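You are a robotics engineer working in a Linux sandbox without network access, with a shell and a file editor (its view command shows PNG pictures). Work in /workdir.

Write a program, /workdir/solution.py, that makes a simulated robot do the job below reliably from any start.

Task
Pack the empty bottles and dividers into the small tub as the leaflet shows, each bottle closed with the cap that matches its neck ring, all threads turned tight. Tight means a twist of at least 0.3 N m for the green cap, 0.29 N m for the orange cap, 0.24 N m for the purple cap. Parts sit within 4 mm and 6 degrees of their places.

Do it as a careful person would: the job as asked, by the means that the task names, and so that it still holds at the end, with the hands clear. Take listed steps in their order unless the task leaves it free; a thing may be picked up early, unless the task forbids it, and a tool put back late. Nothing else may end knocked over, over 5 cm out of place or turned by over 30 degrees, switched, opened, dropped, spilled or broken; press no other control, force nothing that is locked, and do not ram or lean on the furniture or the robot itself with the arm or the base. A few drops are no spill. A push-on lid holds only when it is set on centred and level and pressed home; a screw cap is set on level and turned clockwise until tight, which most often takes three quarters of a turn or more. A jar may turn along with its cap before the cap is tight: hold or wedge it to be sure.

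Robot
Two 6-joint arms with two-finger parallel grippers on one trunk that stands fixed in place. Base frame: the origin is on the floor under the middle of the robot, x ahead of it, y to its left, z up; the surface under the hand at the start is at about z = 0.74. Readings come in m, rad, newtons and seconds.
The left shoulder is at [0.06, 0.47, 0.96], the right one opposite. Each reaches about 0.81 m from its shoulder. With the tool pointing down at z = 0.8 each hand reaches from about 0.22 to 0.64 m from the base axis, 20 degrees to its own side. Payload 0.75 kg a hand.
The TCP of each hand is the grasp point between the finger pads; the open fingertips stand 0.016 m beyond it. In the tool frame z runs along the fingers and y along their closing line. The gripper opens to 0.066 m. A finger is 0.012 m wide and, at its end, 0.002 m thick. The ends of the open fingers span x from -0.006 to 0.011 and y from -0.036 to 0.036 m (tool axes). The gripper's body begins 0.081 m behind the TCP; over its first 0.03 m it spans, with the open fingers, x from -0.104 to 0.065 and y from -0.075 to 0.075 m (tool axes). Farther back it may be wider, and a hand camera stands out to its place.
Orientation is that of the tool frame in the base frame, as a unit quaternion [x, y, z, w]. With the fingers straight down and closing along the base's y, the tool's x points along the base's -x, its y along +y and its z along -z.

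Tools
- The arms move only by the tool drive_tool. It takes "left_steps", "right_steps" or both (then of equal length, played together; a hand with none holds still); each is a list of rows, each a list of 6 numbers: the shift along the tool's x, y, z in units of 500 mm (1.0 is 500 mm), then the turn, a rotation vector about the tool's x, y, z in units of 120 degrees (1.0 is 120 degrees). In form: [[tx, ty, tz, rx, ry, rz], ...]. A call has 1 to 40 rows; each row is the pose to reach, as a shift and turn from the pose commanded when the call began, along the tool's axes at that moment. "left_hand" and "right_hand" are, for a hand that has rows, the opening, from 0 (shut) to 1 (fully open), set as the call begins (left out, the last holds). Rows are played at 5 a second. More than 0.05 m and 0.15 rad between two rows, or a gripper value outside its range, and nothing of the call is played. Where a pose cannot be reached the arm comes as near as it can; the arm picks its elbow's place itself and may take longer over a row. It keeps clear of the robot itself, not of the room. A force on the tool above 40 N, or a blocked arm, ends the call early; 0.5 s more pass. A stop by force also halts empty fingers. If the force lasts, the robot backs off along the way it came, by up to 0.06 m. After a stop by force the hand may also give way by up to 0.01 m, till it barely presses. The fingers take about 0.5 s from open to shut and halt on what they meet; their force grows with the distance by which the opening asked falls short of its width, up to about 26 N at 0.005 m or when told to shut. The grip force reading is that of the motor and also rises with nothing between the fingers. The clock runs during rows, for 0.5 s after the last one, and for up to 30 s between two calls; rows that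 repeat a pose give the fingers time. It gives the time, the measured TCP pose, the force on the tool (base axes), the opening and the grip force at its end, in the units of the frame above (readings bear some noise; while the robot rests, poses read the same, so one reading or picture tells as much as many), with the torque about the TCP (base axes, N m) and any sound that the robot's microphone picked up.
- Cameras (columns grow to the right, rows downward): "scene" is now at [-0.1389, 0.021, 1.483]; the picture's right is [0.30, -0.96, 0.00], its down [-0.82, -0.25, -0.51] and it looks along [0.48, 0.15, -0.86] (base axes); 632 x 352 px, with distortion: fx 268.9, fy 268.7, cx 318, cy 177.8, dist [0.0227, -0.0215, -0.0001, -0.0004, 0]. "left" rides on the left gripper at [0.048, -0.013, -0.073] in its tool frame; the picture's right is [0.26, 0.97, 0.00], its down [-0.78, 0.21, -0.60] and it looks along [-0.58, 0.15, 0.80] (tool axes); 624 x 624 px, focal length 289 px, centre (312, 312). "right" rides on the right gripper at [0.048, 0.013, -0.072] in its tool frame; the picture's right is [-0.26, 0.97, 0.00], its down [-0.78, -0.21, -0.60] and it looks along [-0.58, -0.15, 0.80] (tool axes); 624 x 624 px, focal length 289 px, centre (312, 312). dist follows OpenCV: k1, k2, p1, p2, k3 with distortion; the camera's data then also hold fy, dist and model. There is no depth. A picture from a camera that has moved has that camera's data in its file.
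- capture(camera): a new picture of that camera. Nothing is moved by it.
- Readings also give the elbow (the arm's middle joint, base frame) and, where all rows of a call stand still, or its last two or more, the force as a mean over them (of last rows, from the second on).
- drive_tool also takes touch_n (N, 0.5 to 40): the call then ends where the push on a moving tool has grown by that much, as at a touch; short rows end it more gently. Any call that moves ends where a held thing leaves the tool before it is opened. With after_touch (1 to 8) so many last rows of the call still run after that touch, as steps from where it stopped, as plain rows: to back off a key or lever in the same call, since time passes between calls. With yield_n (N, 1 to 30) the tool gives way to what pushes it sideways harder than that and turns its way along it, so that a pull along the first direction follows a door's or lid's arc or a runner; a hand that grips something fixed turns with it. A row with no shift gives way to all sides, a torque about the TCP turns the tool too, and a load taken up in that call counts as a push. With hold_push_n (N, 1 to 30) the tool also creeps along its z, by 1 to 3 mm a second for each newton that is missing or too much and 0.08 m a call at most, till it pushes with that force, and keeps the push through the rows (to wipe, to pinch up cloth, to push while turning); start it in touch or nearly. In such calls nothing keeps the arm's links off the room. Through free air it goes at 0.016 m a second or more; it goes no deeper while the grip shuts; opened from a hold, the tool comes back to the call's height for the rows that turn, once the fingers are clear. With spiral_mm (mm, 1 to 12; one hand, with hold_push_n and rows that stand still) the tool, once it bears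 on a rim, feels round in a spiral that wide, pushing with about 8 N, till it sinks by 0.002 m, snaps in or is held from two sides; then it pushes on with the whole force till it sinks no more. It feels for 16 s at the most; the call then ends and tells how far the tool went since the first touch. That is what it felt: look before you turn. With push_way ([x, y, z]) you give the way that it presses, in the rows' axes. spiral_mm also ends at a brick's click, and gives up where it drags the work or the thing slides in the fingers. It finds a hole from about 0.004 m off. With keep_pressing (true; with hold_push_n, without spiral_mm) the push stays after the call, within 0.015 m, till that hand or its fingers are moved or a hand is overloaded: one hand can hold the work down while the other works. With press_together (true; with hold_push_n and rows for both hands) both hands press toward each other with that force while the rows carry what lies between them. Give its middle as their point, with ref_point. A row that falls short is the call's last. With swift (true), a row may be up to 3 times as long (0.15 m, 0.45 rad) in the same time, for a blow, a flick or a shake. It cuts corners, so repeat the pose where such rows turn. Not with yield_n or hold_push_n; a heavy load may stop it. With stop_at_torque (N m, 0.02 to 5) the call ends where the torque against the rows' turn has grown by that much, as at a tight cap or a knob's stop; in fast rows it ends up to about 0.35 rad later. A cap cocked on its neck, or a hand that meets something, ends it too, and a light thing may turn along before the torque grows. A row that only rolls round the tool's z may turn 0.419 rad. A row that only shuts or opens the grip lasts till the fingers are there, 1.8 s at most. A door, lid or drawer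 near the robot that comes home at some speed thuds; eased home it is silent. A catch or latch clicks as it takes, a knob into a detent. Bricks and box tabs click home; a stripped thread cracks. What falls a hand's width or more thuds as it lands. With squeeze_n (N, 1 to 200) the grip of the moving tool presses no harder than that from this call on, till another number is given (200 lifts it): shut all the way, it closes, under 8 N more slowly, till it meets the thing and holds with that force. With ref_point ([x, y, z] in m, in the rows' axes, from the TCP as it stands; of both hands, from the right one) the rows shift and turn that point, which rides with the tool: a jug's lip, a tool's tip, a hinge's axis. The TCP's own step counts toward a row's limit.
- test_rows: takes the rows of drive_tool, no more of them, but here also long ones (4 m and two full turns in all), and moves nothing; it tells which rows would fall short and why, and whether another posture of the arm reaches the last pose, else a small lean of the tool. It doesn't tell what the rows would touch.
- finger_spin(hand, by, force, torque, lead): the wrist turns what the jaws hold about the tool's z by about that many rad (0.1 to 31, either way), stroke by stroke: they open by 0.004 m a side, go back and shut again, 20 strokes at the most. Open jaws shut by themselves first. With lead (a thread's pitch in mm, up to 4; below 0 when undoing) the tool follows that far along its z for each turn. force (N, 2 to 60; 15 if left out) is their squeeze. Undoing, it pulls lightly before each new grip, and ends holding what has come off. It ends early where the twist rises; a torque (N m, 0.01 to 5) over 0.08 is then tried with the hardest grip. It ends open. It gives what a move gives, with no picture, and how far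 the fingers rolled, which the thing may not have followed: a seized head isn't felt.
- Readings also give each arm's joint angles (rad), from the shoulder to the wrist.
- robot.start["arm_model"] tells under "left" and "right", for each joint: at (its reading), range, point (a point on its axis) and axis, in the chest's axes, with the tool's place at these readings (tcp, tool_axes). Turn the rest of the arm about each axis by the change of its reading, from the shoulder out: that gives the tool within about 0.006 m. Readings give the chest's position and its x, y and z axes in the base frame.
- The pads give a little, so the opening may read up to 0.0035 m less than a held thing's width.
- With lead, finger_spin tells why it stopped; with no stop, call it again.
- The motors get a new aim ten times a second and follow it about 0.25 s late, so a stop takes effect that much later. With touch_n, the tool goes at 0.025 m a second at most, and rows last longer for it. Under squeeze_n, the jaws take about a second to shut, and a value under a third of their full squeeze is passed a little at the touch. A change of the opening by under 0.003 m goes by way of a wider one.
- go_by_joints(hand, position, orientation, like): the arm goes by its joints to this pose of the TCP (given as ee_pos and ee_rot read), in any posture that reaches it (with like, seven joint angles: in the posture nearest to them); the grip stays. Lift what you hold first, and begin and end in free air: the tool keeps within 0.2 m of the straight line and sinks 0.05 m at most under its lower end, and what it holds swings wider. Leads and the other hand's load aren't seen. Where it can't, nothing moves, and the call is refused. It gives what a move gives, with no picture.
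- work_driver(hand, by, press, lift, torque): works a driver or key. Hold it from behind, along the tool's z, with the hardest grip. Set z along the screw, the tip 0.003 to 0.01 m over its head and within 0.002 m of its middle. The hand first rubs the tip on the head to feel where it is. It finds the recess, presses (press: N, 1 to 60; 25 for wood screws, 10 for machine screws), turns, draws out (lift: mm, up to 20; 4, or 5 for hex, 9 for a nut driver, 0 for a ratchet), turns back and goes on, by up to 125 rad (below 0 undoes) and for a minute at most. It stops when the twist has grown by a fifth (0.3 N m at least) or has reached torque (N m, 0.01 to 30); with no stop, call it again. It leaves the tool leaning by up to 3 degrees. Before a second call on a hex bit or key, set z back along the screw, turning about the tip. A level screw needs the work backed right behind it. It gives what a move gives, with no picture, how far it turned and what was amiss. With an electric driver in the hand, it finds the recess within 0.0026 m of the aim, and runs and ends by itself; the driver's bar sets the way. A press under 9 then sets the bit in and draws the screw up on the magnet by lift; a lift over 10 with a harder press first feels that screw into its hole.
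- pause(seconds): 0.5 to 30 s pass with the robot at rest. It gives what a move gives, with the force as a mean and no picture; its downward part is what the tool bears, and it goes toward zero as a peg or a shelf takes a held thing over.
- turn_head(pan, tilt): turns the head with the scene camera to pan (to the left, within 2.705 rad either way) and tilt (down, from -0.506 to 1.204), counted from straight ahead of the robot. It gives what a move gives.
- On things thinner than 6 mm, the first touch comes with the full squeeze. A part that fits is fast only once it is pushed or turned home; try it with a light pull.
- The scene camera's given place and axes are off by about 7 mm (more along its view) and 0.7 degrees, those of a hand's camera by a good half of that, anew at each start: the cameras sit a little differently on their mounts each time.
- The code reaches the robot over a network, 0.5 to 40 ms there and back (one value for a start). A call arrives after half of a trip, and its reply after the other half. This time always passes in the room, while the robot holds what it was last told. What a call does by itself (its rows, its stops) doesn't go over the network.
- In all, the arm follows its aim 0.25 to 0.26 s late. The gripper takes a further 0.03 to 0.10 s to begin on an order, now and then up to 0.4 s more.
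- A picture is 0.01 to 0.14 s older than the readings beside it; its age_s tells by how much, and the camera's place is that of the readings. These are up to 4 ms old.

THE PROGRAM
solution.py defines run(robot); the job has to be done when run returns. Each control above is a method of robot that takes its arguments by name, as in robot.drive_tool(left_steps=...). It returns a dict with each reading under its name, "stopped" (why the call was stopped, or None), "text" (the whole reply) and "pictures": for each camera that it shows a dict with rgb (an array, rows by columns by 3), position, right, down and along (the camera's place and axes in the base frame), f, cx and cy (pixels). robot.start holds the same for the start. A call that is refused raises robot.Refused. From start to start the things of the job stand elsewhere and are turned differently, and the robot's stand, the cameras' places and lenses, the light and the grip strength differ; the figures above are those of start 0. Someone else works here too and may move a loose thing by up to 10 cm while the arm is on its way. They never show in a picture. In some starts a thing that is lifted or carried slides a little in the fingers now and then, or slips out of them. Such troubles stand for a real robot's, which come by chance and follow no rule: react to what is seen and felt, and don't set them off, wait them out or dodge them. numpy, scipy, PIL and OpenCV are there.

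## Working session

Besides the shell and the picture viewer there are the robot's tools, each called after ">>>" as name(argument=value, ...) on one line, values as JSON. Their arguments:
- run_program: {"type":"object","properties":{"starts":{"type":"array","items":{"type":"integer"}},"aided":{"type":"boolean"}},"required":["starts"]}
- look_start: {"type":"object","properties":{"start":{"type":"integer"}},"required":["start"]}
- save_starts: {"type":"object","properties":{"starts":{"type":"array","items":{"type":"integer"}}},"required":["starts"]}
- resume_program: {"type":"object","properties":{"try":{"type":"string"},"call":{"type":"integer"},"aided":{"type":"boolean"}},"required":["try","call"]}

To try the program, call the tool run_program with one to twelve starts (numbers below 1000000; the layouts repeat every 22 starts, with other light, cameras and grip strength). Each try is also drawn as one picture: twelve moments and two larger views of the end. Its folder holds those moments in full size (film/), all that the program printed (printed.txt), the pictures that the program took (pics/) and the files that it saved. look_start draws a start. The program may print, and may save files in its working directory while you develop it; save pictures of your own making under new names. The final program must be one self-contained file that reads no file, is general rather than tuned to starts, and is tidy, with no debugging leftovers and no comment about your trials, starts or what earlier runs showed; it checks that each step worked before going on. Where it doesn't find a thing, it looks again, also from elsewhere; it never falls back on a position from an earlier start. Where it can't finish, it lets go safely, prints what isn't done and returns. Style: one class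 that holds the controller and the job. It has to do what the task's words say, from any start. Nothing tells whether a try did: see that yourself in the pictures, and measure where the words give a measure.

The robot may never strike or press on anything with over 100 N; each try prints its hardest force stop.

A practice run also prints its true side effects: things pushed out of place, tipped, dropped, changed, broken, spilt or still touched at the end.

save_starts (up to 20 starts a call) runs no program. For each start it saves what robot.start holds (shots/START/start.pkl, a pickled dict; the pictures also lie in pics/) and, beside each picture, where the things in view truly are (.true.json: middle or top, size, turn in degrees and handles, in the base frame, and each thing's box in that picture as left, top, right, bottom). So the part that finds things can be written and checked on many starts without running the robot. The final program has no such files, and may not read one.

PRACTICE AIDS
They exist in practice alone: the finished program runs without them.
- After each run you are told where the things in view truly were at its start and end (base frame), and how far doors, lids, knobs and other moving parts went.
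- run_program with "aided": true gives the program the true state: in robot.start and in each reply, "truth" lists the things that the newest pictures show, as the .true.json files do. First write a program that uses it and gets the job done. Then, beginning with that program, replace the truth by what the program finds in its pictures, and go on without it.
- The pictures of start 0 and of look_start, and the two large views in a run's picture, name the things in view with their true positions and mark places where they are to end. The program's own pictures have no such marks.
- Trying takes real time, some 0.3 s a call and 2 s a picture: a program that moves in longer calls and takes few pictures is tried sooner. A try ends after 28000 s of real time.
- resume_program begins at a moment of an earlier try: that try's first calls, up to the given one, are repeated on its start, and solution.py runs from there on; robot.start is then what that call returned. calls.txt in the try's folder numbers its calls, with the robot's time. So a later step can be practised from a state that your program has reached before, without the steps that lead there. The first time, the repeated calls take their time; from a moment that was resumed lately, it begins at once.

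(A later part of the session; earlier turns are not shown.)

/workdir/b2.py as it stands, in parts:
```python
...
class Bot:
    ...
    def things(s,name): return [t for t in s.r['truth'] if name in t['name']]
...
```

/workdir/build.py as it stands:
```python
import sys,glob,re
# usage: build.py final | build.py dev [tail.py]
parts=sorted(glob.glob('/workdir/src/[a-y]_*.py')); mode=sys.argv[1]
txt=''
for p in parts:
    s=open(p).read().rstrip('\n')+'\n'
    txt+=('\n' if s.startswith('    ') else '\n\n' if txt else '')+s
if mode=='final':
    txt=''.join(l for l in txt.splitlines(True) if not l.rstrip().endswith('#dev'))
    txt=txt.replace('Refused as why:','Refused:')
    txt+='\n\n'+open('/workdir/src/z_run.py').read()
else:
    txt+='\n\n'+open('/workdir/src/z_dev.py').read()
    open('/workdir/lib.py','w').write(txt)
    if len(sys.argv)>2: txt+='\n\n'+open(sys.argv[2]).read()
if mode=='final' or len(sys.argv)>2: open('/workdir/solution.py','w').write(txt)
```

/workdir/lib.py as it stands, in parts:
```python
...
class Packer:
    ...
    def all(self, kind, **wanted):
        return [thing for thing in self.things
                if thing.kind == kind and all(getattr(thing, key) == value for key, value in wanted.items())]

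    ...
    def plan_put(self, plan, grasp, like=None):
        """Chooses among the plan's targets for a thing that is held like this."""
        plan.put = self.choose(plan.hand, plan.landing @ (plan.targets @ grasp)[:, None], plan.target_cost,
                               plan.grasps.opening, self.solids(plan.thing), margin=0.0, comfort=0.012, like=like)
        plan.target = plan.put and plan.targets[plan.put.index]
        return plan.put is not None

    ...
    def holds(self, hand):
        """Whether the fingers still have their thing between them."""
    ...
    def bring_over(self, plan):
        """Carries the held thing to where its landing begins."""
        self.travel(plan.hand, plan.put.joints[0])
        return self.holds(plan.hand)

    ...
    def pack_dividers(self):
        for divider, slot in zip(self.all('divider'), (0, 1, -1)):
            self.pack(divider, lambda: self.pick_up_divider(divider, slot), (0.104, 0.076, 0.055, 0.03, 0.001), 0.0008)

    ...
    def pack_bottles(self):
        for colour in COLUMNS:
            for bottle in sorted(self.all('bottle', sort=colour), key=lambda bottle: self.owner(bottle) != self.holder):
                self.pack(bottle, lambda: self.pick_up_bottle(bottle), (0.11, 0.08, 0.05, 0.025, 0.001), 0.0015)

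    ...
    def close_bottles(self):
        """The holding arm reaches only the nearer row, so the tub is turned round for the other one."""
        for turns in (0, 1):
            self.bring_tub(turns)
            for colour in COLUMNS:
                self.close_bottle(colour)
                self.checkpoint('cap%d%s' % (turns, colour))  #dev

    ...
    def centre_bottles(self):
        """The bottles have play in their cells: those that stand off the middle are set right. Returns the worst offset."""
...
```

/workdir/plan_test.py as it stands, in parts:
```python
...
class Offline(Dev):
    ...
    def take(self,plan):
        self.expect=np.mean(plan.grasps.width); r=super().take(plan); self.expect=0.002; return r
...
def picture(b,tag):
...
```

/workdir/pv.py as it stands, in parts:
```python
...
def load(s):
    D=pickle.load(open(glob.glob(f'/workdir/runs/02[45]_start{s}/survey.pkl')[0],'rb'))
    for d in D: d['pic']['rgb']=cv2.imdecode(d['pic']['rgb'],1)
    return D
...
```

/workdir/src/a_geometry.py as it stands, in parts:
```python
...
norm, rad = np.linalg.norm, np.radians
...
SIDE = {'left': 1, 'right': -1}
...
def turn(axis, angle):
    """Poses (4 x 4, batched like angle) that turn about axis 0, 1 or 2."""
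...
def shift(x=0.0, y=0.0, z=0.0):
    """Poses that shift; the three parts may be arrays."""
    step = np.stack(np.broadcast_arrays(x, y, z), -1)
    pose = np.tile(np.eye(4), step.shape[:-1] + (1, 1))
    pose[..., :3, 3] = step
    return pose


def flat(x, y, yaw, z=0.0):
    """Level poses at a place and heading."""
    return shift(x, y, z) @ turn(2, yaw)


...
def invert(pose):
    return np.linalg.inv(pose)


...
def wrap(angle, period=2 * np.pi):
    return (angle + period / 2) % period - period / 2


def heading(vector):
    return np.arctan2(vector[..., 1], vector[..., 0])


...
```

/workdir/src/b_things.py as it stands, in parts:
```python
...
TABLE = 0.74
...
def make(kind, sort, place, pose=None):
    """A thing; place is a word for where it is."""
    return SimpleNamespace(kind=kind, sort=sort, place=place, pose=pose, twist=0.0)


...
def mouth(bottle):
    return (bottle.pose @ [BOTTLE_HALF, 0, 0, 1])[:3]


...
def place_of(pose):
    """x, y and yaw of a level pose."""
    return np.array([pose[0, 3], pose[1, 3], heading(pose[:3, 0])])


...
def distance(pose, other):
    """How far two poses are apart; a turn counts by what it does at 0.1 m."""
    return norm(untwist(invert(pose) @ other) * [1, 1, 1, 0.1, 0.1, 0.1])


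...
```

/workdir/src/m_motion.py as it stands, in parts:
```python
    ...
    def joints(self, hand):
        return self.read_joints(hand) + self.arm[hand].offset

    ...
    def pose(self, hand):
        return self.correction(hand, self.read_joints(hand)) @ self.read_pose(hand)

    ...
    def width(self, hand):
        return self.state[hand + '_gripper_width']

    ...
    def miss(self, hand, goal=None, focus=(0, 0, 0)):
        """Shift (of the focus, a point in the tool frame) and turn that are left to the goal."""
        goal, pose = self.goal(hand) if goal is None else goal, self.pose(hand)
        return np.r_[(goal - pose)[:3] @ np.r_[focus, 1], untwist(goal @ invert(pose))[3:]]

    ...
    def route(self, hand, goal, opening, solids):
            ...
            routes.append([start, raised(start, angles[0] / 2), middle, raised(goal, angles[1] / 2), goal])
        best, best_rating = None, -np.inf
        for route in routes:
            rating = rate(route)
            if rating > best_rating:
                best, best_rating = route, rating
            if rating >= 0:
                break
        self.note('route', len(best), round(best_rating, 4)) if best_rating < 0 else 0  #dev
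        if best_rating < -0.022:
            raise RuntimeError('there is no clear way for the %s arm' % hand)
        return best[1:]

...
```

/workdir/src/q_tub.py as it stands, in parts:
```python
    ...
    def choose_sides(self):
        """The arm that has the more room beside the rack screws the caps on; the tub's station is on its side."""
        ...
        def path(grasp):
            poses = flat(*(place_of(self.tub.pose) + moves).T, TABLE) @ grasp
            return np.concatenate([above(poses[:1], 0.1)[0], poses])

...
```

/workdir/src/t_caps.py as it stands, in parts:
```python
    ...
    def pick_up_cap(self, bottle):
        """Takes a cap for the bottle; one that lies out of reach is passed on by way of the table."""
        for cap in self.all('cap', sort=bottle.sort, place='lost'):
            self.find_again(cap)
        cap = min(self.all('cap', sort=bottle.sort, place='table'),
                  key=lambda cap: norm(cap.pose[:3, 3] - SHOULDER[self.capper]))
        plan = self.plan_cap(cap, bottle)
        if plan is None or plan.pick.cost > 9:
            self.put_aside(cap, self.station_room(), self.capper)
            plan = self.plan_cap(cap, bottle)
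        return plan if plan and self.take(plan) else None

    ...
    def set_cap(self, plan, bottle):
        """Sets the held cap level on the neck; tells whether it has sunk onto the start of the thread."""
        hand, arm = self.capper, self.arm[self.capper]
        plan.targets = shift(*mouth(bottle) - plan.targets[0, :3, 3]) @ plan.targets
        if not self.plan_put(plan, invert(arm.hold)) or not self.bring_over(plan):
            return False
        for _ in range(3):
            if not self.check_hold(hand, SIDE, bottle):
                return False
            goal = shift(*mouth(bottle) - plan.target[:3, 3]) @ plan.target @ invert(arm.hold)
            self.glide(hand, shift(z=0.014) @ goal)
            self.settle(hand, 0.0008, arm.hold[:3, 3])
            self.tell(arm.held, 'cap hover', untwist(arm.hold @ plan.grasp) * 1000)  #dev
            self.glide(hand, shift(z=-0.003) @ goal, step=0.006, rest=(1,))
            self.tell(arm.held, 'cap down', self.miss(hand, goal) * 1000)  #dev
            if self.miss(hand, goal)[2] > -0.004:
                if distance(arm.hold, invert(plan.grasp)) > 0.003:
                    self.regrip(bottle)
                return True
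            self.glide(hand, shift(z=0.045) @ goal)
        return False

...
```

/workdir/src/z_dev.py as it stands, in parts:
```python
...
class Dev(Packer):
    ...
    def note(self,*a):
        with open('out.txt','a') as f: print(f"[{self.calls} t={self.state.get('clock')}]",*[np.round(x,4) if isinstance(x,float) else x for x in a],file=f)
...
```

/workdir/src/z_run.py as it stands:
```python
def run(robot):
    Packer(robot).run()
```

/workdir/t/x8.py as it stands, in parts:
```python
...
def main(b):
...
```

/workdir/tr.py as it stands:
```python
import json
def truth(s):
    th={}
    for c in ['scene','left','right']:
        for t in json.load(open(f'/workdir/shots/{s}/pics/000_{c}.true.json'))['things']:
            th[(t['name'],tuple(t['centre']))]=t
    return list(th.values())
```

```bash
cd /workdir && cat > pt.sh <<'E'
(OMP_NUM_THREADS=1 python3 plan_test.py "${2:-range(11)}" "$(cat $1)" > v/pa.txt 2>&1 &
OMP_NUM_THREADS=1 python3 plan_test.py "${3:-range(11,22)}" "$(cat $1)" > v/pb.txt 2>&1; wait); cat v/pa.txt v/pb.txt
E
cat > t/p6.py <<'E'
b.choose_sides()
b.things.sort(key=lambda t:-t.pose[0,3] if t.kind=='divider' else -9)
try: b.pack_dividers(); b.pack_bottles(); b.close_bottles(); b.centre_bottles()
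except RuntimeError: print([f.name for f in traceback.extract_tb(sys.exc_info()[2])],b.log[-3:]); raise
finally: print('  asides',sum(l.startswith('aside') for l in b.log),'drags',sum(l.startswith('drag') for l in b.log),[l[6:] for l in b.log if l.startswith(('route'))],'holds',max([float(l.split()[1]) for l in b.log if l.startswith('hold')],default=0))
E
bash pt.sh t/p6.py
```

```text
['<module>', 'close_bottles', 'close_bottle', 'hold_neck', 'hold_neck', 'travel', 'route'] ['route 5 -0.007', 'aside cap purple [ 0.329  0.388 -1.588] [0.295 0.01  0.   ] 4.886', 'route 3 -0.044']
  asides 11 drags 1 ['5 -0.014', '5 -0.01', '5 -0.007', '3 -0.044'] holds 4.148
0 right [ 0.375  -0.175   0.4538] calls 464 t 991 cpu 18 there is no clear way for the left arm
['<module>', 'close_bottles', 'close_bottle', 'hold_neck', 'hold_neck', 'travel', 'route'] ['hold 2.627 0.007', 'aside cap purple [ 0.395  0.386 -1.606] [ 0.348 -0.05  -1.571] 9.807', 'route 5 -0.031']
  asides 11 drags 2 ['2 -0.016', '5 -0.007', '5 -0.031'] holds 2.627
1 right [ 0.42   -0.2     0.4538] calls 489 t 1030 cpu 18 there is no clear way for the left arm
['<module>', 'close_bottles', 'close_bottle', 'hold_neck', 'hold_neck', 'travel', 'route'] ['route 5 -0.007', 'aside cap purple [ 0.387  0.34  -1.623] [ 0.31  -0.005  0.   ] 4.746', 'route 5 -0.046']
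  asides 10 drags 1 ['2 -0.016', '5 -0.001', '5 -0.006', '5 -0.007', '5 -0.046'] holds 3.528
2 right [ 0.385  -0.175   0.4538] calls 426 t 941 cpu 19 there is no clear way for the left arm
['<module>', 'close_bottles', 'close_bottle', 'hold_neck', 'hold_neck', 'travel', 'route'] ['station [0.39  0.175 2.688] [0.39  0.175 2.688] 0.0 0.0', 'aside cap green [ 0.293 -0.338 -1.623] [ 0.3    0.02  -1.571] 5.361', 'route 2 -0.025']
  asides 8 drags 1 ['2 -0.025'] holds 3.311
3 left [0.39   0.175  2.6878] calls 353 t 765 cpu 13 there is no clear way for the right arm
['<module>', 'close_bottles', 'close_bottle', 'hold_neck', 'hold_neck', 'travel', 'route'] ['route 5 -0.011', 'aside cap purple [ 0.336 -0.475 -1.588] [ 0.3  -0.01  0.  ] 5.024', 'route 5 -0.042']
  asides 10 drags 1 ['2 -0.017', '5 -0.001', '5 -0.011', '5 -0.042'] holds 3.762
4 left [0.38   0.175  2.6878] calls 446 t 963 cpu 14 there is no clear way for the right arm
['<module>', 'close_bottles', 'close_bottle', 'hold_neck', 'hold_neck', 'travel', 'route'] ['station [ 0.41  -0.195  0.506] [ 0.41  -0.195  0.506] -0.0 0.0', 'aside cap green [ 0.416  0.207 -1.606] [ 0.338 -0.035  1.571] 10.436', 'route 5 -0.048']
  asides 9 drags 1 ['5 -0.048'] holds 3.197
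5 right [ 0.41   -0.195   0.5061] calls 391 t 850 cpu 12 there is no clear way for the left arm
['<module>', 'close_bottles', 'close_bottle', 'hold_neck', 'hold_neck', 'travel', 'route'] ['station [ 0.38   0.175 -0.454] [0.38  0.175 2.688] 0.0 0.0', 'aside cap green [ 0.317 -0.397 -1.571] [0.3  0.02 0.  ] 4.648', 'route 5 -0.037']
  asides 9 drags 2 ['5 -0.037'] holds 3.762
6 left [0.38   0.175  2.6878] calls 402 t 867 cpu 12 there is no clear way for the right arm
['<module>', 'close_bottles', 'close_bottle', 'hold_neck', 'hold_neck', 'travel', 'route'] ['hold 3.736 0.007', 'aside cap purple [ 0.438 -0.429 -1.414] [ 0.266  0.035 -1.571] 5.751', 'route 2 -0.024']
  asides 9 drags 1 ['2 -0.014', '5 -0.021', '5 -0.002', '5 -0.01', '2 -0.024'] holds 5.935
7 left [0.37   0.18   2.6878] calls 428 t 925 cpu 19 there is no clear way for the right arm
['<module>', 'close_bottles', 'close_bottle', 'hold_neck', 'hold_neck', 'travel', 'route'] ['hold 3.528 0.007', 'aside cap purple [ 0.391 -0.501 -1.606] [ 0.285  0.035 -1.571] 5.926', 'route 5 -0.027']
  asides 10 drags 1 ['2 -0.018', '5 -0.005', '5 -0.027'] holds 3.528
8 left [0.385  0.175  2.6878] calls 446 t 947 cpu 17 there is no clear way for the right arm
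['<module>', 'close_bottles', 'close_bottle', 'hold_neck', 'hold_neck', 'travel', 'route'] ['station [ 0.37  -0.165 -2.688] [ 0.37  -0.165  0.454] 0.0 0.0', 'aside cap green [ 0.311  0.206 -1.501] [ 0.283 -0.005  0.   ] 4.328', 'route 3 -0.028']
  asides 7 drags 1 ['3 -0.028'] holds 6.24
9 right [ 0.37   -0.165   0.4538] calls 353 t 761 cpu 12 there is no clear way for the left arm
['<module>', 'close_bottles', 'close_bottle', 'hold_neck', 'hold_neck', 'travel', 'route'] ['hold 4.148 0.007', 'aside cap purple [ 0.364  0.343 -1.536] [ 0.268 -0.035  1.571] 5.119', 'route 5 -0.025']
  asides 9 drags 1 ['5 -0.018', '5 -0.014', '5 -0.025'] holds 4.148
10 right [ 0.375  -0.175   0.4538] calls 423 t 921 cpu 17 there is no clear way for the left arm
['<module>', 'close_bottles', 'close_bottle', 'hold_neck', 'hold_neck', 'travel', 'route'] ['station [ 0.38  -0.195  0.401] [ 0.38  -0.195  0.401] 0.0 0.0', 'aside cap green [ 0.371  0.192 -1.588] [ 0.285 -0.05   1.571] 6.788', 'route 5 -0.026']
  asides 8 drags 1 ['5 -0.026'] holds 2.68
11 right [ 0.38   -0.195   0.4014] calls 369 t 805 cpu 13 there is no clear way for the left arm
['<module>', 'close_bottles', 'close_bottle', 'hold_neck', 'hold_neck', 'travel', 'route'] ['station [ 0.375 -0.175  0.454] [ 0.375 -0.175  0.454] 0.0 0.0', 'aside cap green [ 0.327  0.266 -1.571] [ 0.27  -0.035  1.571] 5.037', 'route 5 -0.024']
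  asides 9 drags 1 ['2 -0.001', '5 -0.024'] holds 3.494
12 right [ 0.375  -0.175   0.4538] calls 386 t 829 cpu 14 there is no clear way for the left arm
  asides 9 drags 1 ['5 -0.012', '5 -0.008', '5 -0.01', '5 -0.007'] holds 7.348
13 left [0.34   0.19   2.7402] calls 452 t 957 cpu 18 
['<module>', 'close_bottles', 'close_bottle', 'hold_neck', 'hold_neck', 'travel', 'route'] ['hold 3.551 0.007', 'aside cap purple [ 0.405 -0.435 -1.588] [ 0.34   0.005 -1.571] 5.56', 'route 5 -0.048']
  asides 9 drags 1 ['5 -0.021', '5 -0.02', '5 -0.048'] holds 3.551
14 left [0.41   0.18   2.6354] calls 436 t 938 cpu 16 there is no clear way for the right arm
  asides 10 drags 1 ['5 -0.003', '3 -0.0', '5 -0.008', '3 -0.016', '5 -0.01', '5 -0.013', '5 -0.017'] holds 7.348
15 left [0.34   0.19   2.7402] calls 458 t 982 cpu 23 
['<module>', 'close_bottles', 'close_bottle', 'hold_neck', 'hold_neck', 'travel', 'route'] ['station [ 0.37  -0.165  0.454] [ 0.37  -0.165  0.454] 0.0 0.0', 'aside cap green [ 0.329  0.275 -1.466] [0.279 0.01  0.   ] 4.32', 'route 5 -0.035']
  asides 9 drags 1 ['5 -0.035'] holds 6.24
16 right [ 0.37   -0.165   0.4538] calls 394 t 840 cpu 14 there is no clear way for the left arm
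['<module>', 'close_bottles', 'close_bottle', 'hold_neck', 'hold_neck', 'travel', 'route'] ['route 5 -0.011', 'aside cap purple [ 0.336  0.37  -1.518] [0.305 0.01  0.   ] 4.863', 'route 5 -0.056']
  asides 9 drags 1 ['3 -0.002', '5 -0.003', '2 -0.017', '5 -0.004', '5 -0.011', '5 -0.056'] holds 3.528
17 right [ 0.385  -0.175   0.4538] calls 448 t 971 cpu 21 there is no clear way for the left arm
['<module>', 'close_bottles', 'close_bottle', 'hold_neck', 'hold_neck', 'travel', 'route'] ['station [ 0.405 -0.18   0.506] [ 0.405 -0.18   0.506] 0.0 0.0', 'aside cap green [ 0.383  0.303 -1.553] [ 0.335 -0.005  1.571] 4.815', 'route 5 -0.054']
  asides 9 drags 2 ['5 -0.054'] holds 3.36
18 right [ 0.405  -0.18    0.5061] calls 401 t 871 cpu 14 there is no clear way for the left arm
['<module>', 'close_bottles', 'close_bottle', 'hold_neck', 'hold_neck', 'travel', 'route'] ['station [ 0.37   0.165 -0.454] [0.37  0.165 2.688] 0.0 0.0', 'aside cap green [ 0.327 -0.397 -1.623] [ 0.285 -0.01   0.   ] 4.399', 'route 5 -0.03']
  asides 8 drags 1 ['3 -0.0', '5 -0.03'] holds 6.24
19 left [0.37   0.165  2.6878] calls 368 t 791 cpu 13 there is no clear way for the right arm
['<module>', 'close_bottles', 'close_bottle', 'hold_neck', 'hold_neck', 'travel', 'route'] ['route 5 -0.002', 'aside cap orange [ 0.372  0.402 -1.484] [ 0.328 -0.005  0.   ] 4.848', 'route 5 -0.028']
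  asides 9 drags 1 ['2 -0.016', '5 -0.002', '5 -0.028'] holds 3.116
20 right [ 0.395  -0.175   0.5061] calls 434 t 925 cpu 18 there is no clear way for the left arm
['<module>', 'close_bottles', 'close_bottle', 'hold_neck', 'hold_neck', 'travel', 'route'] ['route 3 -0.005', 'aside cap orange [ 0.337 -0.24  -1.536] [ 0.27  -0.055 -1.571] 7.687', 'route 2 -0.024']
  asides 8 drags 1 ['2 -0.006', '3 -0.005', '2 -0.024'] holds 7.3
21 left [0.345  0.195  2.7402] calls 383 t 828 cpu 15 there is no clear way for the right arm
```

```bash
cd /workdir && python3 - <<'E'
p='/workdir/src/t_caps.py'; s=open(p).read()
s=s.replace("return plan if plan and self.take(plan) else None","return plan if plan and self.take(plan) and self.bring_over(plan) else None")
s=s.replace("""        plan.targets = shift(*mouth(bottle) - plan.targets[0, :3, 3]) @ plan.targets
        if not self.plan_put(plan, invert(arm.hold)) or not self.bring_over(plan):
            return False
""","""        plan.targets = shift(*mouth(bottle) - plan.targets[0, :3, 3]) @ plan.targets
        if not self.holds(hand) or not self.plan_put(plan, invert(arm.hold)):
            return False
        if distance(self.pose(hand), plan.put.path[0]) > 0.012:
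            self.bring_over(plan)
""")
open(p,'w').write(s)
p='/workdir/src/m_motion.py'; s=open(p).read()
s=s.replace("self.note('route', len(best), round(best_rating, 4)) if best_rating < 0 else 0  #dev","self.note('route', len(best), round(best_rating, 4), [f.name for f in traceback.extract_stack()[-5:-2]]) if best_rating < 0 else 0  #dev")
open(p,'w').write(s)
E
python3 build.py dev; bash pt.sh t/p6.py | cut -c1-600
```

```text
  asides 11 drags 1 [] holds 4.148
0 right [ 0.375  -0.175   0.4538] calls 478 t 1037 cpu 13 
  asides 11 drags 2 [] holds 2.627
1 right [ 0.42   -0.2     0.4538] calls 507 t 1079 cpu 12 
  asides 10 drags 1 [] holds 3.528
2 right [ 0.385  -0.175   0.4538] calls 443 t 991 cpu 11 
  asides 10 drags 1 [] holds 3.311
3 left [0.39   0.175  2.6878] calls 442 t 963 cpu 11 
  asides 10 drags 1 [] holds 3.762
4 left [0.38   0.175  2.6878] calls 463 t 1011 cpu 13 
  asides 11 drags 1 [] holds 3.197
5 right [ 0.41   -0.195   0.5061] calls 487 t 1064 cpu 13 
  asides 11 drags 2 [] holds 3.762
6 left [0.38   0.175  2.6878] calls 493 t 1067 cpu 13 
  asides 9 drags 1 ["2 -0.014 ['pick_up_cap', 'take', 'take']"] holds 5.935
7 left [0.37   0.18   2.6878] calls 445 t 969 cpu 11 
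  asides 10 drags 1 [] holds 3.528
8 left [0.385  0.175  2.6878] calls 463 t 995 cpu 12 
  asides 9 drags 1 [] holds 6.24
9 right [ 0.37   -0.165   0.4538] calls 442 t 965 cpu 11 
  asides 9 drags 1 [] holds 4.148
10 right [ 0.375  -0.175   0.4538] calls 439 t 967 cpu 13 
  asides 10 drags 1 [] holds 2.68
11 right [ 0.38   -0.195   0.4014] calls 463 t 1015 cpu 12 
  asides 11 drags 1 ["2 -0.001 ['pick_up_cap', 'take', 'take']"] holds 4.148
12 right [ 0.375  -0.175   0.4538] calls 479 t 1039 cpu 14 
  asides 9 drags 1 [] holds 7.348
13 left [0.34   0.19   2.7402] calls 440 t 941 cpu 11 
  asides 9 drags 1 [] holds 3.551
14 left [0.41   0.18   2.6354] calls 452 t 985 cpu 11 
  asides 10 drags 1 ["5 -0.003 ['pick_up_bottle', 'take', 'take']", "3 -0.0 ['pick_up_bottle', 'take', 'take']"] holds 7.348
15 left [0.34   0.19   2.7402] calls 445 t 963 cpu 14 
  asides 11 drags 1 [] holds 6.24
16 right [ 0.37   -0.165   0.4538] calls 487 t 1050 cpu 14 
  asides 9 drags 1 ["3 -0.002 ['pick_up_bottle', 'take', 'take']", "5 -0.003 ['pick_up_bottle', 'take', 'take']"] holds 3.528
17 right [ 0.385  -0.175   0.4538] calls 464 t 1019 cpu 15 
  asides 11 drags 2 [] holds 3.36
18 right [ 0.405  -0.18    0.5061] calls 497 t 1088 cpu 13 
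  asides 10 drags 1 ["3 -0.0 ['pick_up_cap', 'take', 'take']"] holds 6.24
19 left [0.37   0.165  2.6878] calls 459 t 991 cpu 13 
  asides 10 drags 1 [] holds 3.116
20 right [ 0.395  -0.175   0.5061] calls 490 t 1058 cpu 15 
  asides 9 drags 1 [] holds 7.3
21 left [0.345  0.195  2.7402] calls 441 t 955 cpu 11 
```

```bash
cd /workdir && cat > src/z_dev.py <<'E'
import pickle, time, os, traceback
np.set_printoptions(precision=4,suppress=True,linewidth=220)
COL={'lime':'green','peach':'orange','cherry':'purple'}
def from_truth(t):
    w=t['name'].split(); c=t['centre']; yaw=rad(t['yaw']); kind=w[-1]
    if kind=='tub': return kind,'small',flat(c[0],c[1],yaw,c[2]-0.045)
    if kind=='bottle': return kind,COL[w[1]],flat(c[0],c[1],yaw-np.pi/2,c[2]+(0.001 if t['tilt']>80 else 0))@turn(1,rad(t['tilt']-90))
    return kind,w[0],flat(c[0],c[1],yaw,c[2]+(0.0005 if kind=='cap' else 0))
def short(x):
    if isinstance(x,(float,np.floating)): return f'{x:.4g}'
    if isinstance(x,(list,tuple,np.ndarray)): return '['+' '.join(f'{v:.1f}' if isinstance(x,np.ndarray) and abs(x).max()>3.2 else short(v) for v in x)+']'
    return str(x)
class Dev(Packer):
    calls=0; kept=0; true=None; record=True
    def __init__(self,robot):
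        if not robot.start.get('pictures') or 'left' not in robot.start['pictures']:
            robot.start['pictures']=pickle.load(open('/workdir/shots/0/start.pkl','rb'))['pictures']
        super().__init__(robot)
    def note(self,*a):
        with open('out.txt','a') as f: print(f"[{self.calls} t={self.state.get('clock')}]",*map(short,a),file=f)
    def keep(self,picture):
        self.kept+=1; picture.id=self.kept
        if self.record: cv2.imwrite(f'k{self.kept:03d}.jpg',picture.rgb[...,::-1],[1,95]); cv2.imwrite(f'k{self.kept:03d}.png',picture.free*255)
    def fit(self,things,pictures,spreads):
        before=[t.pose for t in self.things]; index=[i for t in things for i,u in enumerate(self.things) if u is t]
        r=super().fit(things,pictures,spreads)
        if self.record and self.capper:
            P=[{k:v for k,v in vars(p).items() if k not in('rgb','free')} for p in pictures]
            with open('fits.pkl','ab') as f: pickle.dump(dict(call=self.calls,things=self.things,before=before,index=index,pictures=P,spreads=[spreads(t) for t in things],arm=self.arm,shown=r,truth=self.true,tool={h:self.pose(h) for h in SIDE}),f)
        return r
    def trace(self,hand,tag=''):
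        s=self.state; extra=[l for l in s['text'].split('\n') if not l.startswith(('left_','right_','chest','head','clock')) and 'joints allow' not in l and not l.startswith(('stops so far','stopped in'))]
        if s['stopped'] or extra: self.note('!!',hand,s['stopped'],*extra,[f.name for f in traceback.extract_stack()[-6:-1]])
        with open('trace.txt','a') as f: print(self.calls,s['clock'],hand[0],tag,self.pose(hand)[:3,3],(self.miss(hand)*1000).round(1),'q',self.joints(hand).round(2),'F',s[hand+'_force'],'T',s[hand+'_ft_torque'],'w',self.width(hand),file=f)
    def truths(self,thing,p):
        T=[t for t in self.true or [] if from_truth(t)[:2]==(thing.kind,thing.sort)]
        return min(T,key=lambda t:norm(from_truth(t)[2][:3,3]-p[:3,3]),default=None)
    def tell(self,thing,tag='',*a):
        h=next((h for h in SIDE if self.arm[h].held is thing),None); p=self.pose(h)@self.arm[h].hold if h and tag!='held' else thing.pose
        t=self.truths(thing,p); more=[]
        if t:
            T=from_truth(t)[2]; more=['| err',(p-T)[:3,3]*1000,'tilt',t['tilt']]; tt=self.truths(self.tub,self.tub.pose)
            if thing is self.tub: more+=['yaw',np.degrees(wrap(place_of(p)[2]-place_of(T)[2],np.pi))]
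            elif tt and norm((p-self.tub.pose)[:2,3])<0.13:
                U=from_truth(tt)[2]; U=U@turn(2,np.pi*(U[:3,0]@self.tub.pose[:3,0]<0))
                more+=['in tub',(invert(self.tub.pose)@p)[:3,3]*1000,'true',(invert(U)@T)[:3,3]*1000]
        self.note(tag,thing.kind,thing.sort,f'k{self.kept}',*a,*more)
    def truth_world(self,truth):
        self.things=[make(k,s,'rack' if k=='divider' else 'table',p) for k,s,p in map(from_truth,truth)]
        self.tub=self.all('tub')[0]; D=self.all('divider')
        self.rack=make('rack','wooden','table',flat(*np.mean([d.pose[:2,3] for d in D],0),heading(D[0].pose[:3,0]),TABLE)); self.things.append(self.rack)
    def checkpoint(self,name):
        d={k:v for k,v in self.__dict__.items() if k not in('robot','state','last_sights')}
        pickle.dump(d,open(f'cp_{name}.pkl','wb')); self.note('checkpoint',name,'call',self.calls,'cpu',time.process_time())
    def restore(self,path):
        self.__dict__.update(pickle.load(open(path,'rb')))
class Counting:
    def __init__(s,robot,owner): s.r=robot; s.o=owner; s.Refused=robot.Refused; s.start=robot.start
    def __getattr__(s,k):
        f=getattr(s.r,k)
        def g(**a):
            r=f(**a); s.o.calls+=1; s.o.true=r.get('truth') or s.o.true; return r
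        return g
def dev_run(robot,cls,main):
    b=cls(robot); b.robot=Counting(robot,b)
    try: main(b)
    except Exception: b.note(traceback.format_exc())
    b.note('cpu',time.process_time())
def which_start():
    return int(os.getcwd().rstrip('/').split('start')[-1].split('_')[0])
E
cat > t/full.py <<'E'
def run(robot): dev_run(robot,Dev,lambda b:b.run())
E
python3 build.py dev t/full.py; OMP_NUM_THREADS=1 python3 g6.py '[5,7,14,18]'
```

```text
== 5 t 22 edge 0.307 leaflet [ 0.739   0.024  10.0007] gauge [-1.9 -1.6] 0.20
   bp 1.8
   ts0.00:0.99 bg0.00:0.56 bo0.00:0.61 bp0.00:0.61 bg0.00:0.66 bo0.00:0.71 bp0.00:0.55 cg0.00:0.97 co0.00:0.98 cp0.00:0.98 cg0.00:0.95 co0.00:0.98 cp0.00:0.98
== 7 t 23 edge 0.265 leaflet [ 0.721  -0.027   4.0003] gauge [4.2 0.2] 0.06
   co 1.7
   ts0.00:0.94 bg0.00:0.44 bg0.00:0.28 bg0.00:0.60 bo0.00:0.50 bp0.00:0.56 bg0.00:0.44 bg0.00:0.27 bg0.00:0.07 bg0.00:0.06 bg0.00:0.14 bg0.00:0.11 bo0.00:0.65 bp0.00:0.52 cg0.00:0.96 co0.00:0.97 cp0.00:0.98 cg0.00:0.97 co0.00:0.97 cp0.00:0.95
== 14 t 22 edge 0.319 leaflet [ 0.799  -0.153   8.0006] gauge [8.5 3.1] 0.35
   bp 1.9
   ts0.00:0.95 bg0.00:0.64 bo0.00:0.31 bo0.00:0.72 bp0.00:0.50 bg0.00:0.58 bo0.00:0.28 bo0.00:0.59 bp0.00:0.57 cg0.00:0.98 co0.00:0.98 cp0.00:0.98 cg0.00:0.98 co0.00:0.98 cp0.00:0.97
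== 18 t 21 edge 0.307 leaflet [  0.763    0.072  -10.0007] gauge [-0.   5.2] 0.50
  
   ts0.00:0.84 bg0.00:0.68 bo0.00:0.75 bp0.00:0.66 bg0.00:0.59 bo0.00:0.76 bp0.00:0.61 cg0.00:0.98 co0.00:0.97 cp0.00:0.98 cg0.00:0.98 co0.00:0.98 cp0.00:0.98
```

>>> run_program(starts=[9,0,5,4], aided=true)

```text
start 9: the program ran to its end; ended at 1411 s after 820 calls; force stops 0; side effects: none; picture: runs/025_start9/film.png
truly, at the start (base frame, m): small tub middle [0.574, 0.025, 0.785], turned 9.0 degrees; long divider middle [0.373, 0.09, 0.796], turned -88.0 degrees; short divider middle [0.301, 0.087, 0.796], turned -88.0 degrees; short divider middle [0.337, 0.088, 0.796], turned -88.0 degrees; small lime bottle middle [0.507, 0.222, 0.767], turned 91.0 degrees; small lime bottle middle [0.521, -0.353, 0.767], turned 90.0 degrees; small peach bottle middle [0.592, -0.265, 0.767], turned -88.0 degrees; small peach bottle middle [0.541, 0.432, 0.767], turned -92.0 degrees; small cherry bottle middle [0.534, 0.326, 0.767], turned 91.0 degrees; small cherry bottle middle [0.557, -0.119, 0.767], turned 97.0 degrees; green cap middle [0.304, -0.26, 0.747], turned -92.0 degrees; green cap middle [0.311, 0.206, 0.747], turned -86.0 degrees; orange cap middle [0.368, 0.363, 0.747], turned -86.0 degrees; orange cap middle [0.295, -0.118, 0.747], turned -95.0 degrees; purple cap middle [0.366, -0.343, 0.747], turned -90.0 degrees; purple cap middle [0.314, 0.316, 0.747], turned -84.0 degrees
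truly, at the end (base frame, m): small tub middle [0.359, -0.185, 0.785], turned -154.0 degrees; long divider middle [0.36, -0.186, 0.792], turned 26.0 degrees; short divider middle [0.389, -0.171, 0.792], turned 116.0 degrees; short divider middle [0.331, -0.199, 0.792], turned 116.0 degrees; small lime bottle middle [0.43, -0.185, 0.838], turned 136.0 degrees; small lime bottle middle [0.406, -0.128, 0.838], turned -49.0 degrees; small peach bottle middle [0.348, -0.157, 0.838], turned -49.0 degrees; small peach bottle middle [0.376, -0.211, 0.838], turned 100.0 degrees; small cherry bottle middle [0.315, -0.24, 0.838], turned 130.0 degrees; small cherry bottle middle [0.288, -0.184, 0.838], turned -50.0 degrees; green cap middle [0.43, -0.185, 0.928], turned -92.0 degrees; green cap middle [0.406, -0.128, 0.928], turned 9.0 degrees; orange cap middle [0.521, -0.477, 0.747], turned -147.0 degrees; orange cap middle [0.376, -0.211, 0.928], turned 161.0 degrees; purple cap middle [0.315, -0.24, 0.928], turned -174.0 degrees; purple cap middle [0.314, 0.316, 0.747], turned -84.0 degrees
Stopped early: a orange bottle is nowhere to be seen.
Not done: a orange cap is not in its place.
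Not done: a purple cap is not in its place.

start 0: the program ran to its end; ended at 446 s after 251 calls; force stops 0; side effects: none; picture: runs/025_start0/film.png
truly, at the start (base frame, m): small tub middle [0.526, 0.101, 0.785], turned 82.0 degrees; long divider middle [0.393, 0.102, 0.796], turned -103.0 degrees; short divider middle [0.323, 0.117, 0.796], turned -103.0 degrees; short divider middle [0.358, 0.11, 0.796], turned -103.0 degrees; small lime bottle middle [0.494, 0.287, 0.767], turned 95.0 degrees; small lime bottle middle [0.571, -0.322, 0.767], turned 89.0 degrees; small peach bottle middle [0.483, -0.188, 0.767], turned -92.0 degrees; small peach bottle middle [0.53, 0.51, 0.767], turned -90.0 degrees; small cherry bottle middle [0.533, 0.383, 0.767], turned 90.0 degrees; small cherry bottle middle [0.522, -0.071, 0.767], turned 90.0 degrees; green cap middle [0.326, -0.209, 0.747], turned -88.0 degrees; green cap middle [0.363, 0.238, 0.747], turned -87.0 degrees; orange cap middle [0.303, 0.454, 0.747], turned -90.0 degrees; orange cap middle [0.306, -0.049, 0.747], turned -93.0 degrees; purple cap middle [0.358, -0.283, 0.747], turned -91.0 degrees; purple cap middle [0.329, 0.388, 0.747], turned -91.0 degrees
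truly, at the end (base frame, m): small tub middle [0.372, -0.171, 0.785], turned 29.0 degrees; long divider middle [0.372, -0.17, 0.792], turned -151.0 degrees; short divider middle [0.322, 0.117, 0.796], turned -103.0 degrees; short divider middle [0.4, -0.155, 0.792], turned -61.0 degrees; small lime bottle middle [0.494, 0.287, 0.767], turned 95.0 degrees; small lime bottle middle [0.571, -0.322, 0.767], turned 89.0 degrees; small peach bottle middle [0.417, -0.488, 0.767], turned -69.0 degrees; small peach bottle middle [0.53, 0.51, 0.767], turned -90.0 degrees; small cherry bottle middle [0.533, 0.383, 0.767], turned 90.0 degrees; small cherry bottle middle [0.38, -0.37, 0.767], turned -110.0 degrees; green cap middle [0.572, -0.506, 0.747], turned -132.0 degrees; green cap middle [0.363, 0.238, 0.747], turned -87.0 degrees; orange cap middle [0.303, 0.454, 0.747], turned -90.0 degrees; orange cap middle [0.353, -0.428, 0.747], turned -153.0 degrees; purple cap middle [0.312, -0.461, 0.747], turned 179.0 degrees; purple cap middle [0.329, 0.388, 0.747], turned -91.0 degrees
Stopped early: a short divider is nowhere to be seen.
Not done: a short divider is not in its place.
Not done: a short divider is not in its place.
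Not done: a green bottle is not in its place.
Not done: a orange bottle is not in its place.
Not done: a purple bottle is not in its place.
Not done: a green bottle is not in its place.
Not done: a orange bottle is not in its place.
Not done: a purple bottle is not in its place.
Not done: a green cap is not in its place.
Not done: a orange cap is not in its place.
Not done: a purple cap is not in its place.
Not done: a green cap is not in its place.
Not done: a orange cap is not in its place.
Not done: a purple cap is not in its place.

start 5: the program ran to its end; ended at 413 s after 221 calls; force stops 0; side effects: none; picture: runs/025_start5/film.png
truly, at the start (base frame, m): small tub middle [0.587, 0.043, 0.785], turned -93.0 degrees; long divider middle [0.448, 0.025, 0.796], turned -61.0 degrees; short divider middle [0.385, -0.01, 0.796], turned -61.0 degrees; short divider middle [0.416, 0.007, 0.796], turned -61.0 degrees; small lime bottle middle [0.58, 0.232, 0.767], turned 91.0 degrees; small lime bottle middle [0.567, -0.371, 0.767], turned 84.0 degrees; small peach bottle middle [0.585, -0.249, 0.767], turned -93.0 degrees; small peach bottle middle [0.581, 0.446, 0.767], turned -83.0 degrees; small cherry bottle middle [0.525, 0.328, 0.767], turned 92.0 degrees; small cherry bottle middle [0.549, -0.122, 0.767], turned 91.0 degrees; green cap middle [0.377, -0.251, 0.747], turned -92.0 degrees; green cap middle [0.416, 0.207, 0.747], turned -92.0 degrees; orange cap middle [0.414, 0.396, 0.747], turned -91.0 degrees; orange cap middle [0.421, -0.136, 0.747], turned -86.0 degrees; purple cap middle [0.368, -0.344, 0.747], turned -89.0 degrees; purple cap middle [0.352, 0.335, 0.747], turned -90.0 degrees
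truly, at the end (base frame, m): small tub middle [0.416, -0.189, 0.785], turned -151.0 degrees; long divider middle [0.416, -0.189, 0.792], turned -151.0 degrees; short divider middle [0.385, -0.01, 0.796], turned -61.0 degrees; short divider middle [0.444, -0.173, 0.792], turned -61.0 degrees; small lime bottle middle [0.58, 0.232, 0.767], turned 91.0 degrees; small lime bottle middle [0.567, -0.371, 0.767], turned 84.0 degrees; small peach bottle middle [0.639, -0.49, 0.767], turned -110.0 degrees; small peach bottle middle [0.581, 0.446, 0.767], turned -83.0 degrees; small cherry bottle middle [0.525, 0.328, 0.767], turned 92.0 degrees; small cherry bottle middle [0.423, -0.487, 0.767], turned -69.0 degrees; green cap middle [0.361, -0.427, 0.747], turned -61.0 degrees; green cap middle [0.416, 0.207, 0.747], turned -92.0 degrees; orange cap middle [0.414, 0.396, 0.747], turned -91.0 degrees; orange cap middle [0.418, -0.398, 0.747], turned -117.0 degrees; purple cap middle [0.368, -0.344, 0.747], turned -89.0 degrees; purple cap middle [0.352, 0.335, 0.747], turned -90.0 degrees
Stopped early: a short divider is nowhere to be seen.
Not done: a short divider is not in its place.
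Not done: a short divider is not in its place.
Not done: a green bottle is not in its place.
Not done: a orange bottle is not in its place.
Not done: a purple bottle is not in its place.
Not done: a green bottle is not in its place.
Not done: a orange bottle is not in its place.
Not done: a purple bottle is not in its place.
Not done: a green cap is not in its place.
Not done: a orange cap is not in its place.
Not done: a purple cap is not in its place.
Not done: a green cap is not in its place.
Not done: a orange cap is not in its place.
Not done: a purple cap is not in its place.

start 4: the program ran to its end; ended at 482 s after 266 calls; force stops 0; side effects: none; picture: runs/025_start4/film.png
truly, at the start (base frame, m): small tub middle [0.56, -0.077, 0.785], turned -92.0 degrees; long divider middle [0.386, -0.147, 0.796], turned -104.0 degrees; short divider middle [0.316, -0.13, 0.796], turned -104.0 degrees; short divider middle [0.351, -0.139, 0.796], turned -104.0 degrees; small lime bottle middle [0.562, 0.094, 0.767], turned 88.0 degrees; small lime bottle middle [0.5, -0.525, 0.767], turned 83.0 degrees; small peach bottle middle [0.474, -0.415, 0.767], turned -96.0 degrees; small peach bottle middle [0.567, 0.285, 0.767], turned -88.0 degrees; small cherry bottle middle [0.516, 0.191, 0.767], turned 90.0 degrees; small cherry bottle middle [0.602, -0.269, 0.767], turned 95.0 degrees; green cap middle [0.336, -0.379, 0.747], turned -95.0 degrees; green cap middle [0.353, 0.054, 0.747], turned -93.0 degrees; orange cap middle [0.338, 0.238, 0.747], turned -94.0 degrees; orange cap middle [0.364, -0.283, 0.747], turned -91.0 degrees; purple cap middle [0.336, -0.475, 0.747], turned -91.0 degrees; purple cap middle [0.372, 0.172,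 0.747], turned -86.0 degrees
truly, at the end (base frame, m): small tub middle [0.386, 0.173, 0.785], turned -27.0 degrees; long divider middle [0.386, 0.173, 0.792], turned -27.0 degrees; short divider middle [0.415, 0.158, 0.792], turned -117.0 degrees; short divider middle [0.357, 0.188, 0.792], turned -117.0 degrees; small lime bottle middle [0.511, 0.366, 0.767], turned -69.0 degrees; small lime bottle middle [0.5, -0.525, 0.767], turned 83.0 degrees; small peach bottle middle [0.474, -0.415, 0.767], turned -96.0 degrees; small peach bottle middle [0.567, 0.285, 0.767], turned -88.0 degrees; small cherry bottle middle [0.407, 0.489, 0.767], turned -109.0 degrees; small cherry bottle middle [0.602, -0.269, 0.767], turned 95.0 degrees; green cap middle [0.336, -0.379, 0.747], turned -95.0 degrees; green cap middle [0.565, 0.505, 0.747], turned -48.0 degrees; orange cap middle [0.307, 0.46, 0.747], turned 11.0 degrees; orange cap middle [0.364, -0.283, 0.747], turned -91.0 degrees; purple cap middle [0.336, -0.475, 0.747], turned -91.0 degrees; purple cap middle [0.366, 0.429, 0.747], turned -39.0 degrees
Stopped early: a short divider is nowhere to be seen.
Not done: a short divider is not in its place.
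Not done: a green bottle is not in its place.
Not done: a orange bottle is not in its place.
Not done: a purple bottle is not in its place.
Not done: a green bottle is not in its place.
Not done: a orange bottle is not in its place.
Not done: a purple bottle is not in its place.
Not done: a green cap is not in its place.
Not done: a orange cap is not in its place.
Not done: a purple cap is not in its place.
Not done: a green cap is not in its place.
Not done: a orange cap is not in its place.
Not done: a purple cap is not in its place.
```

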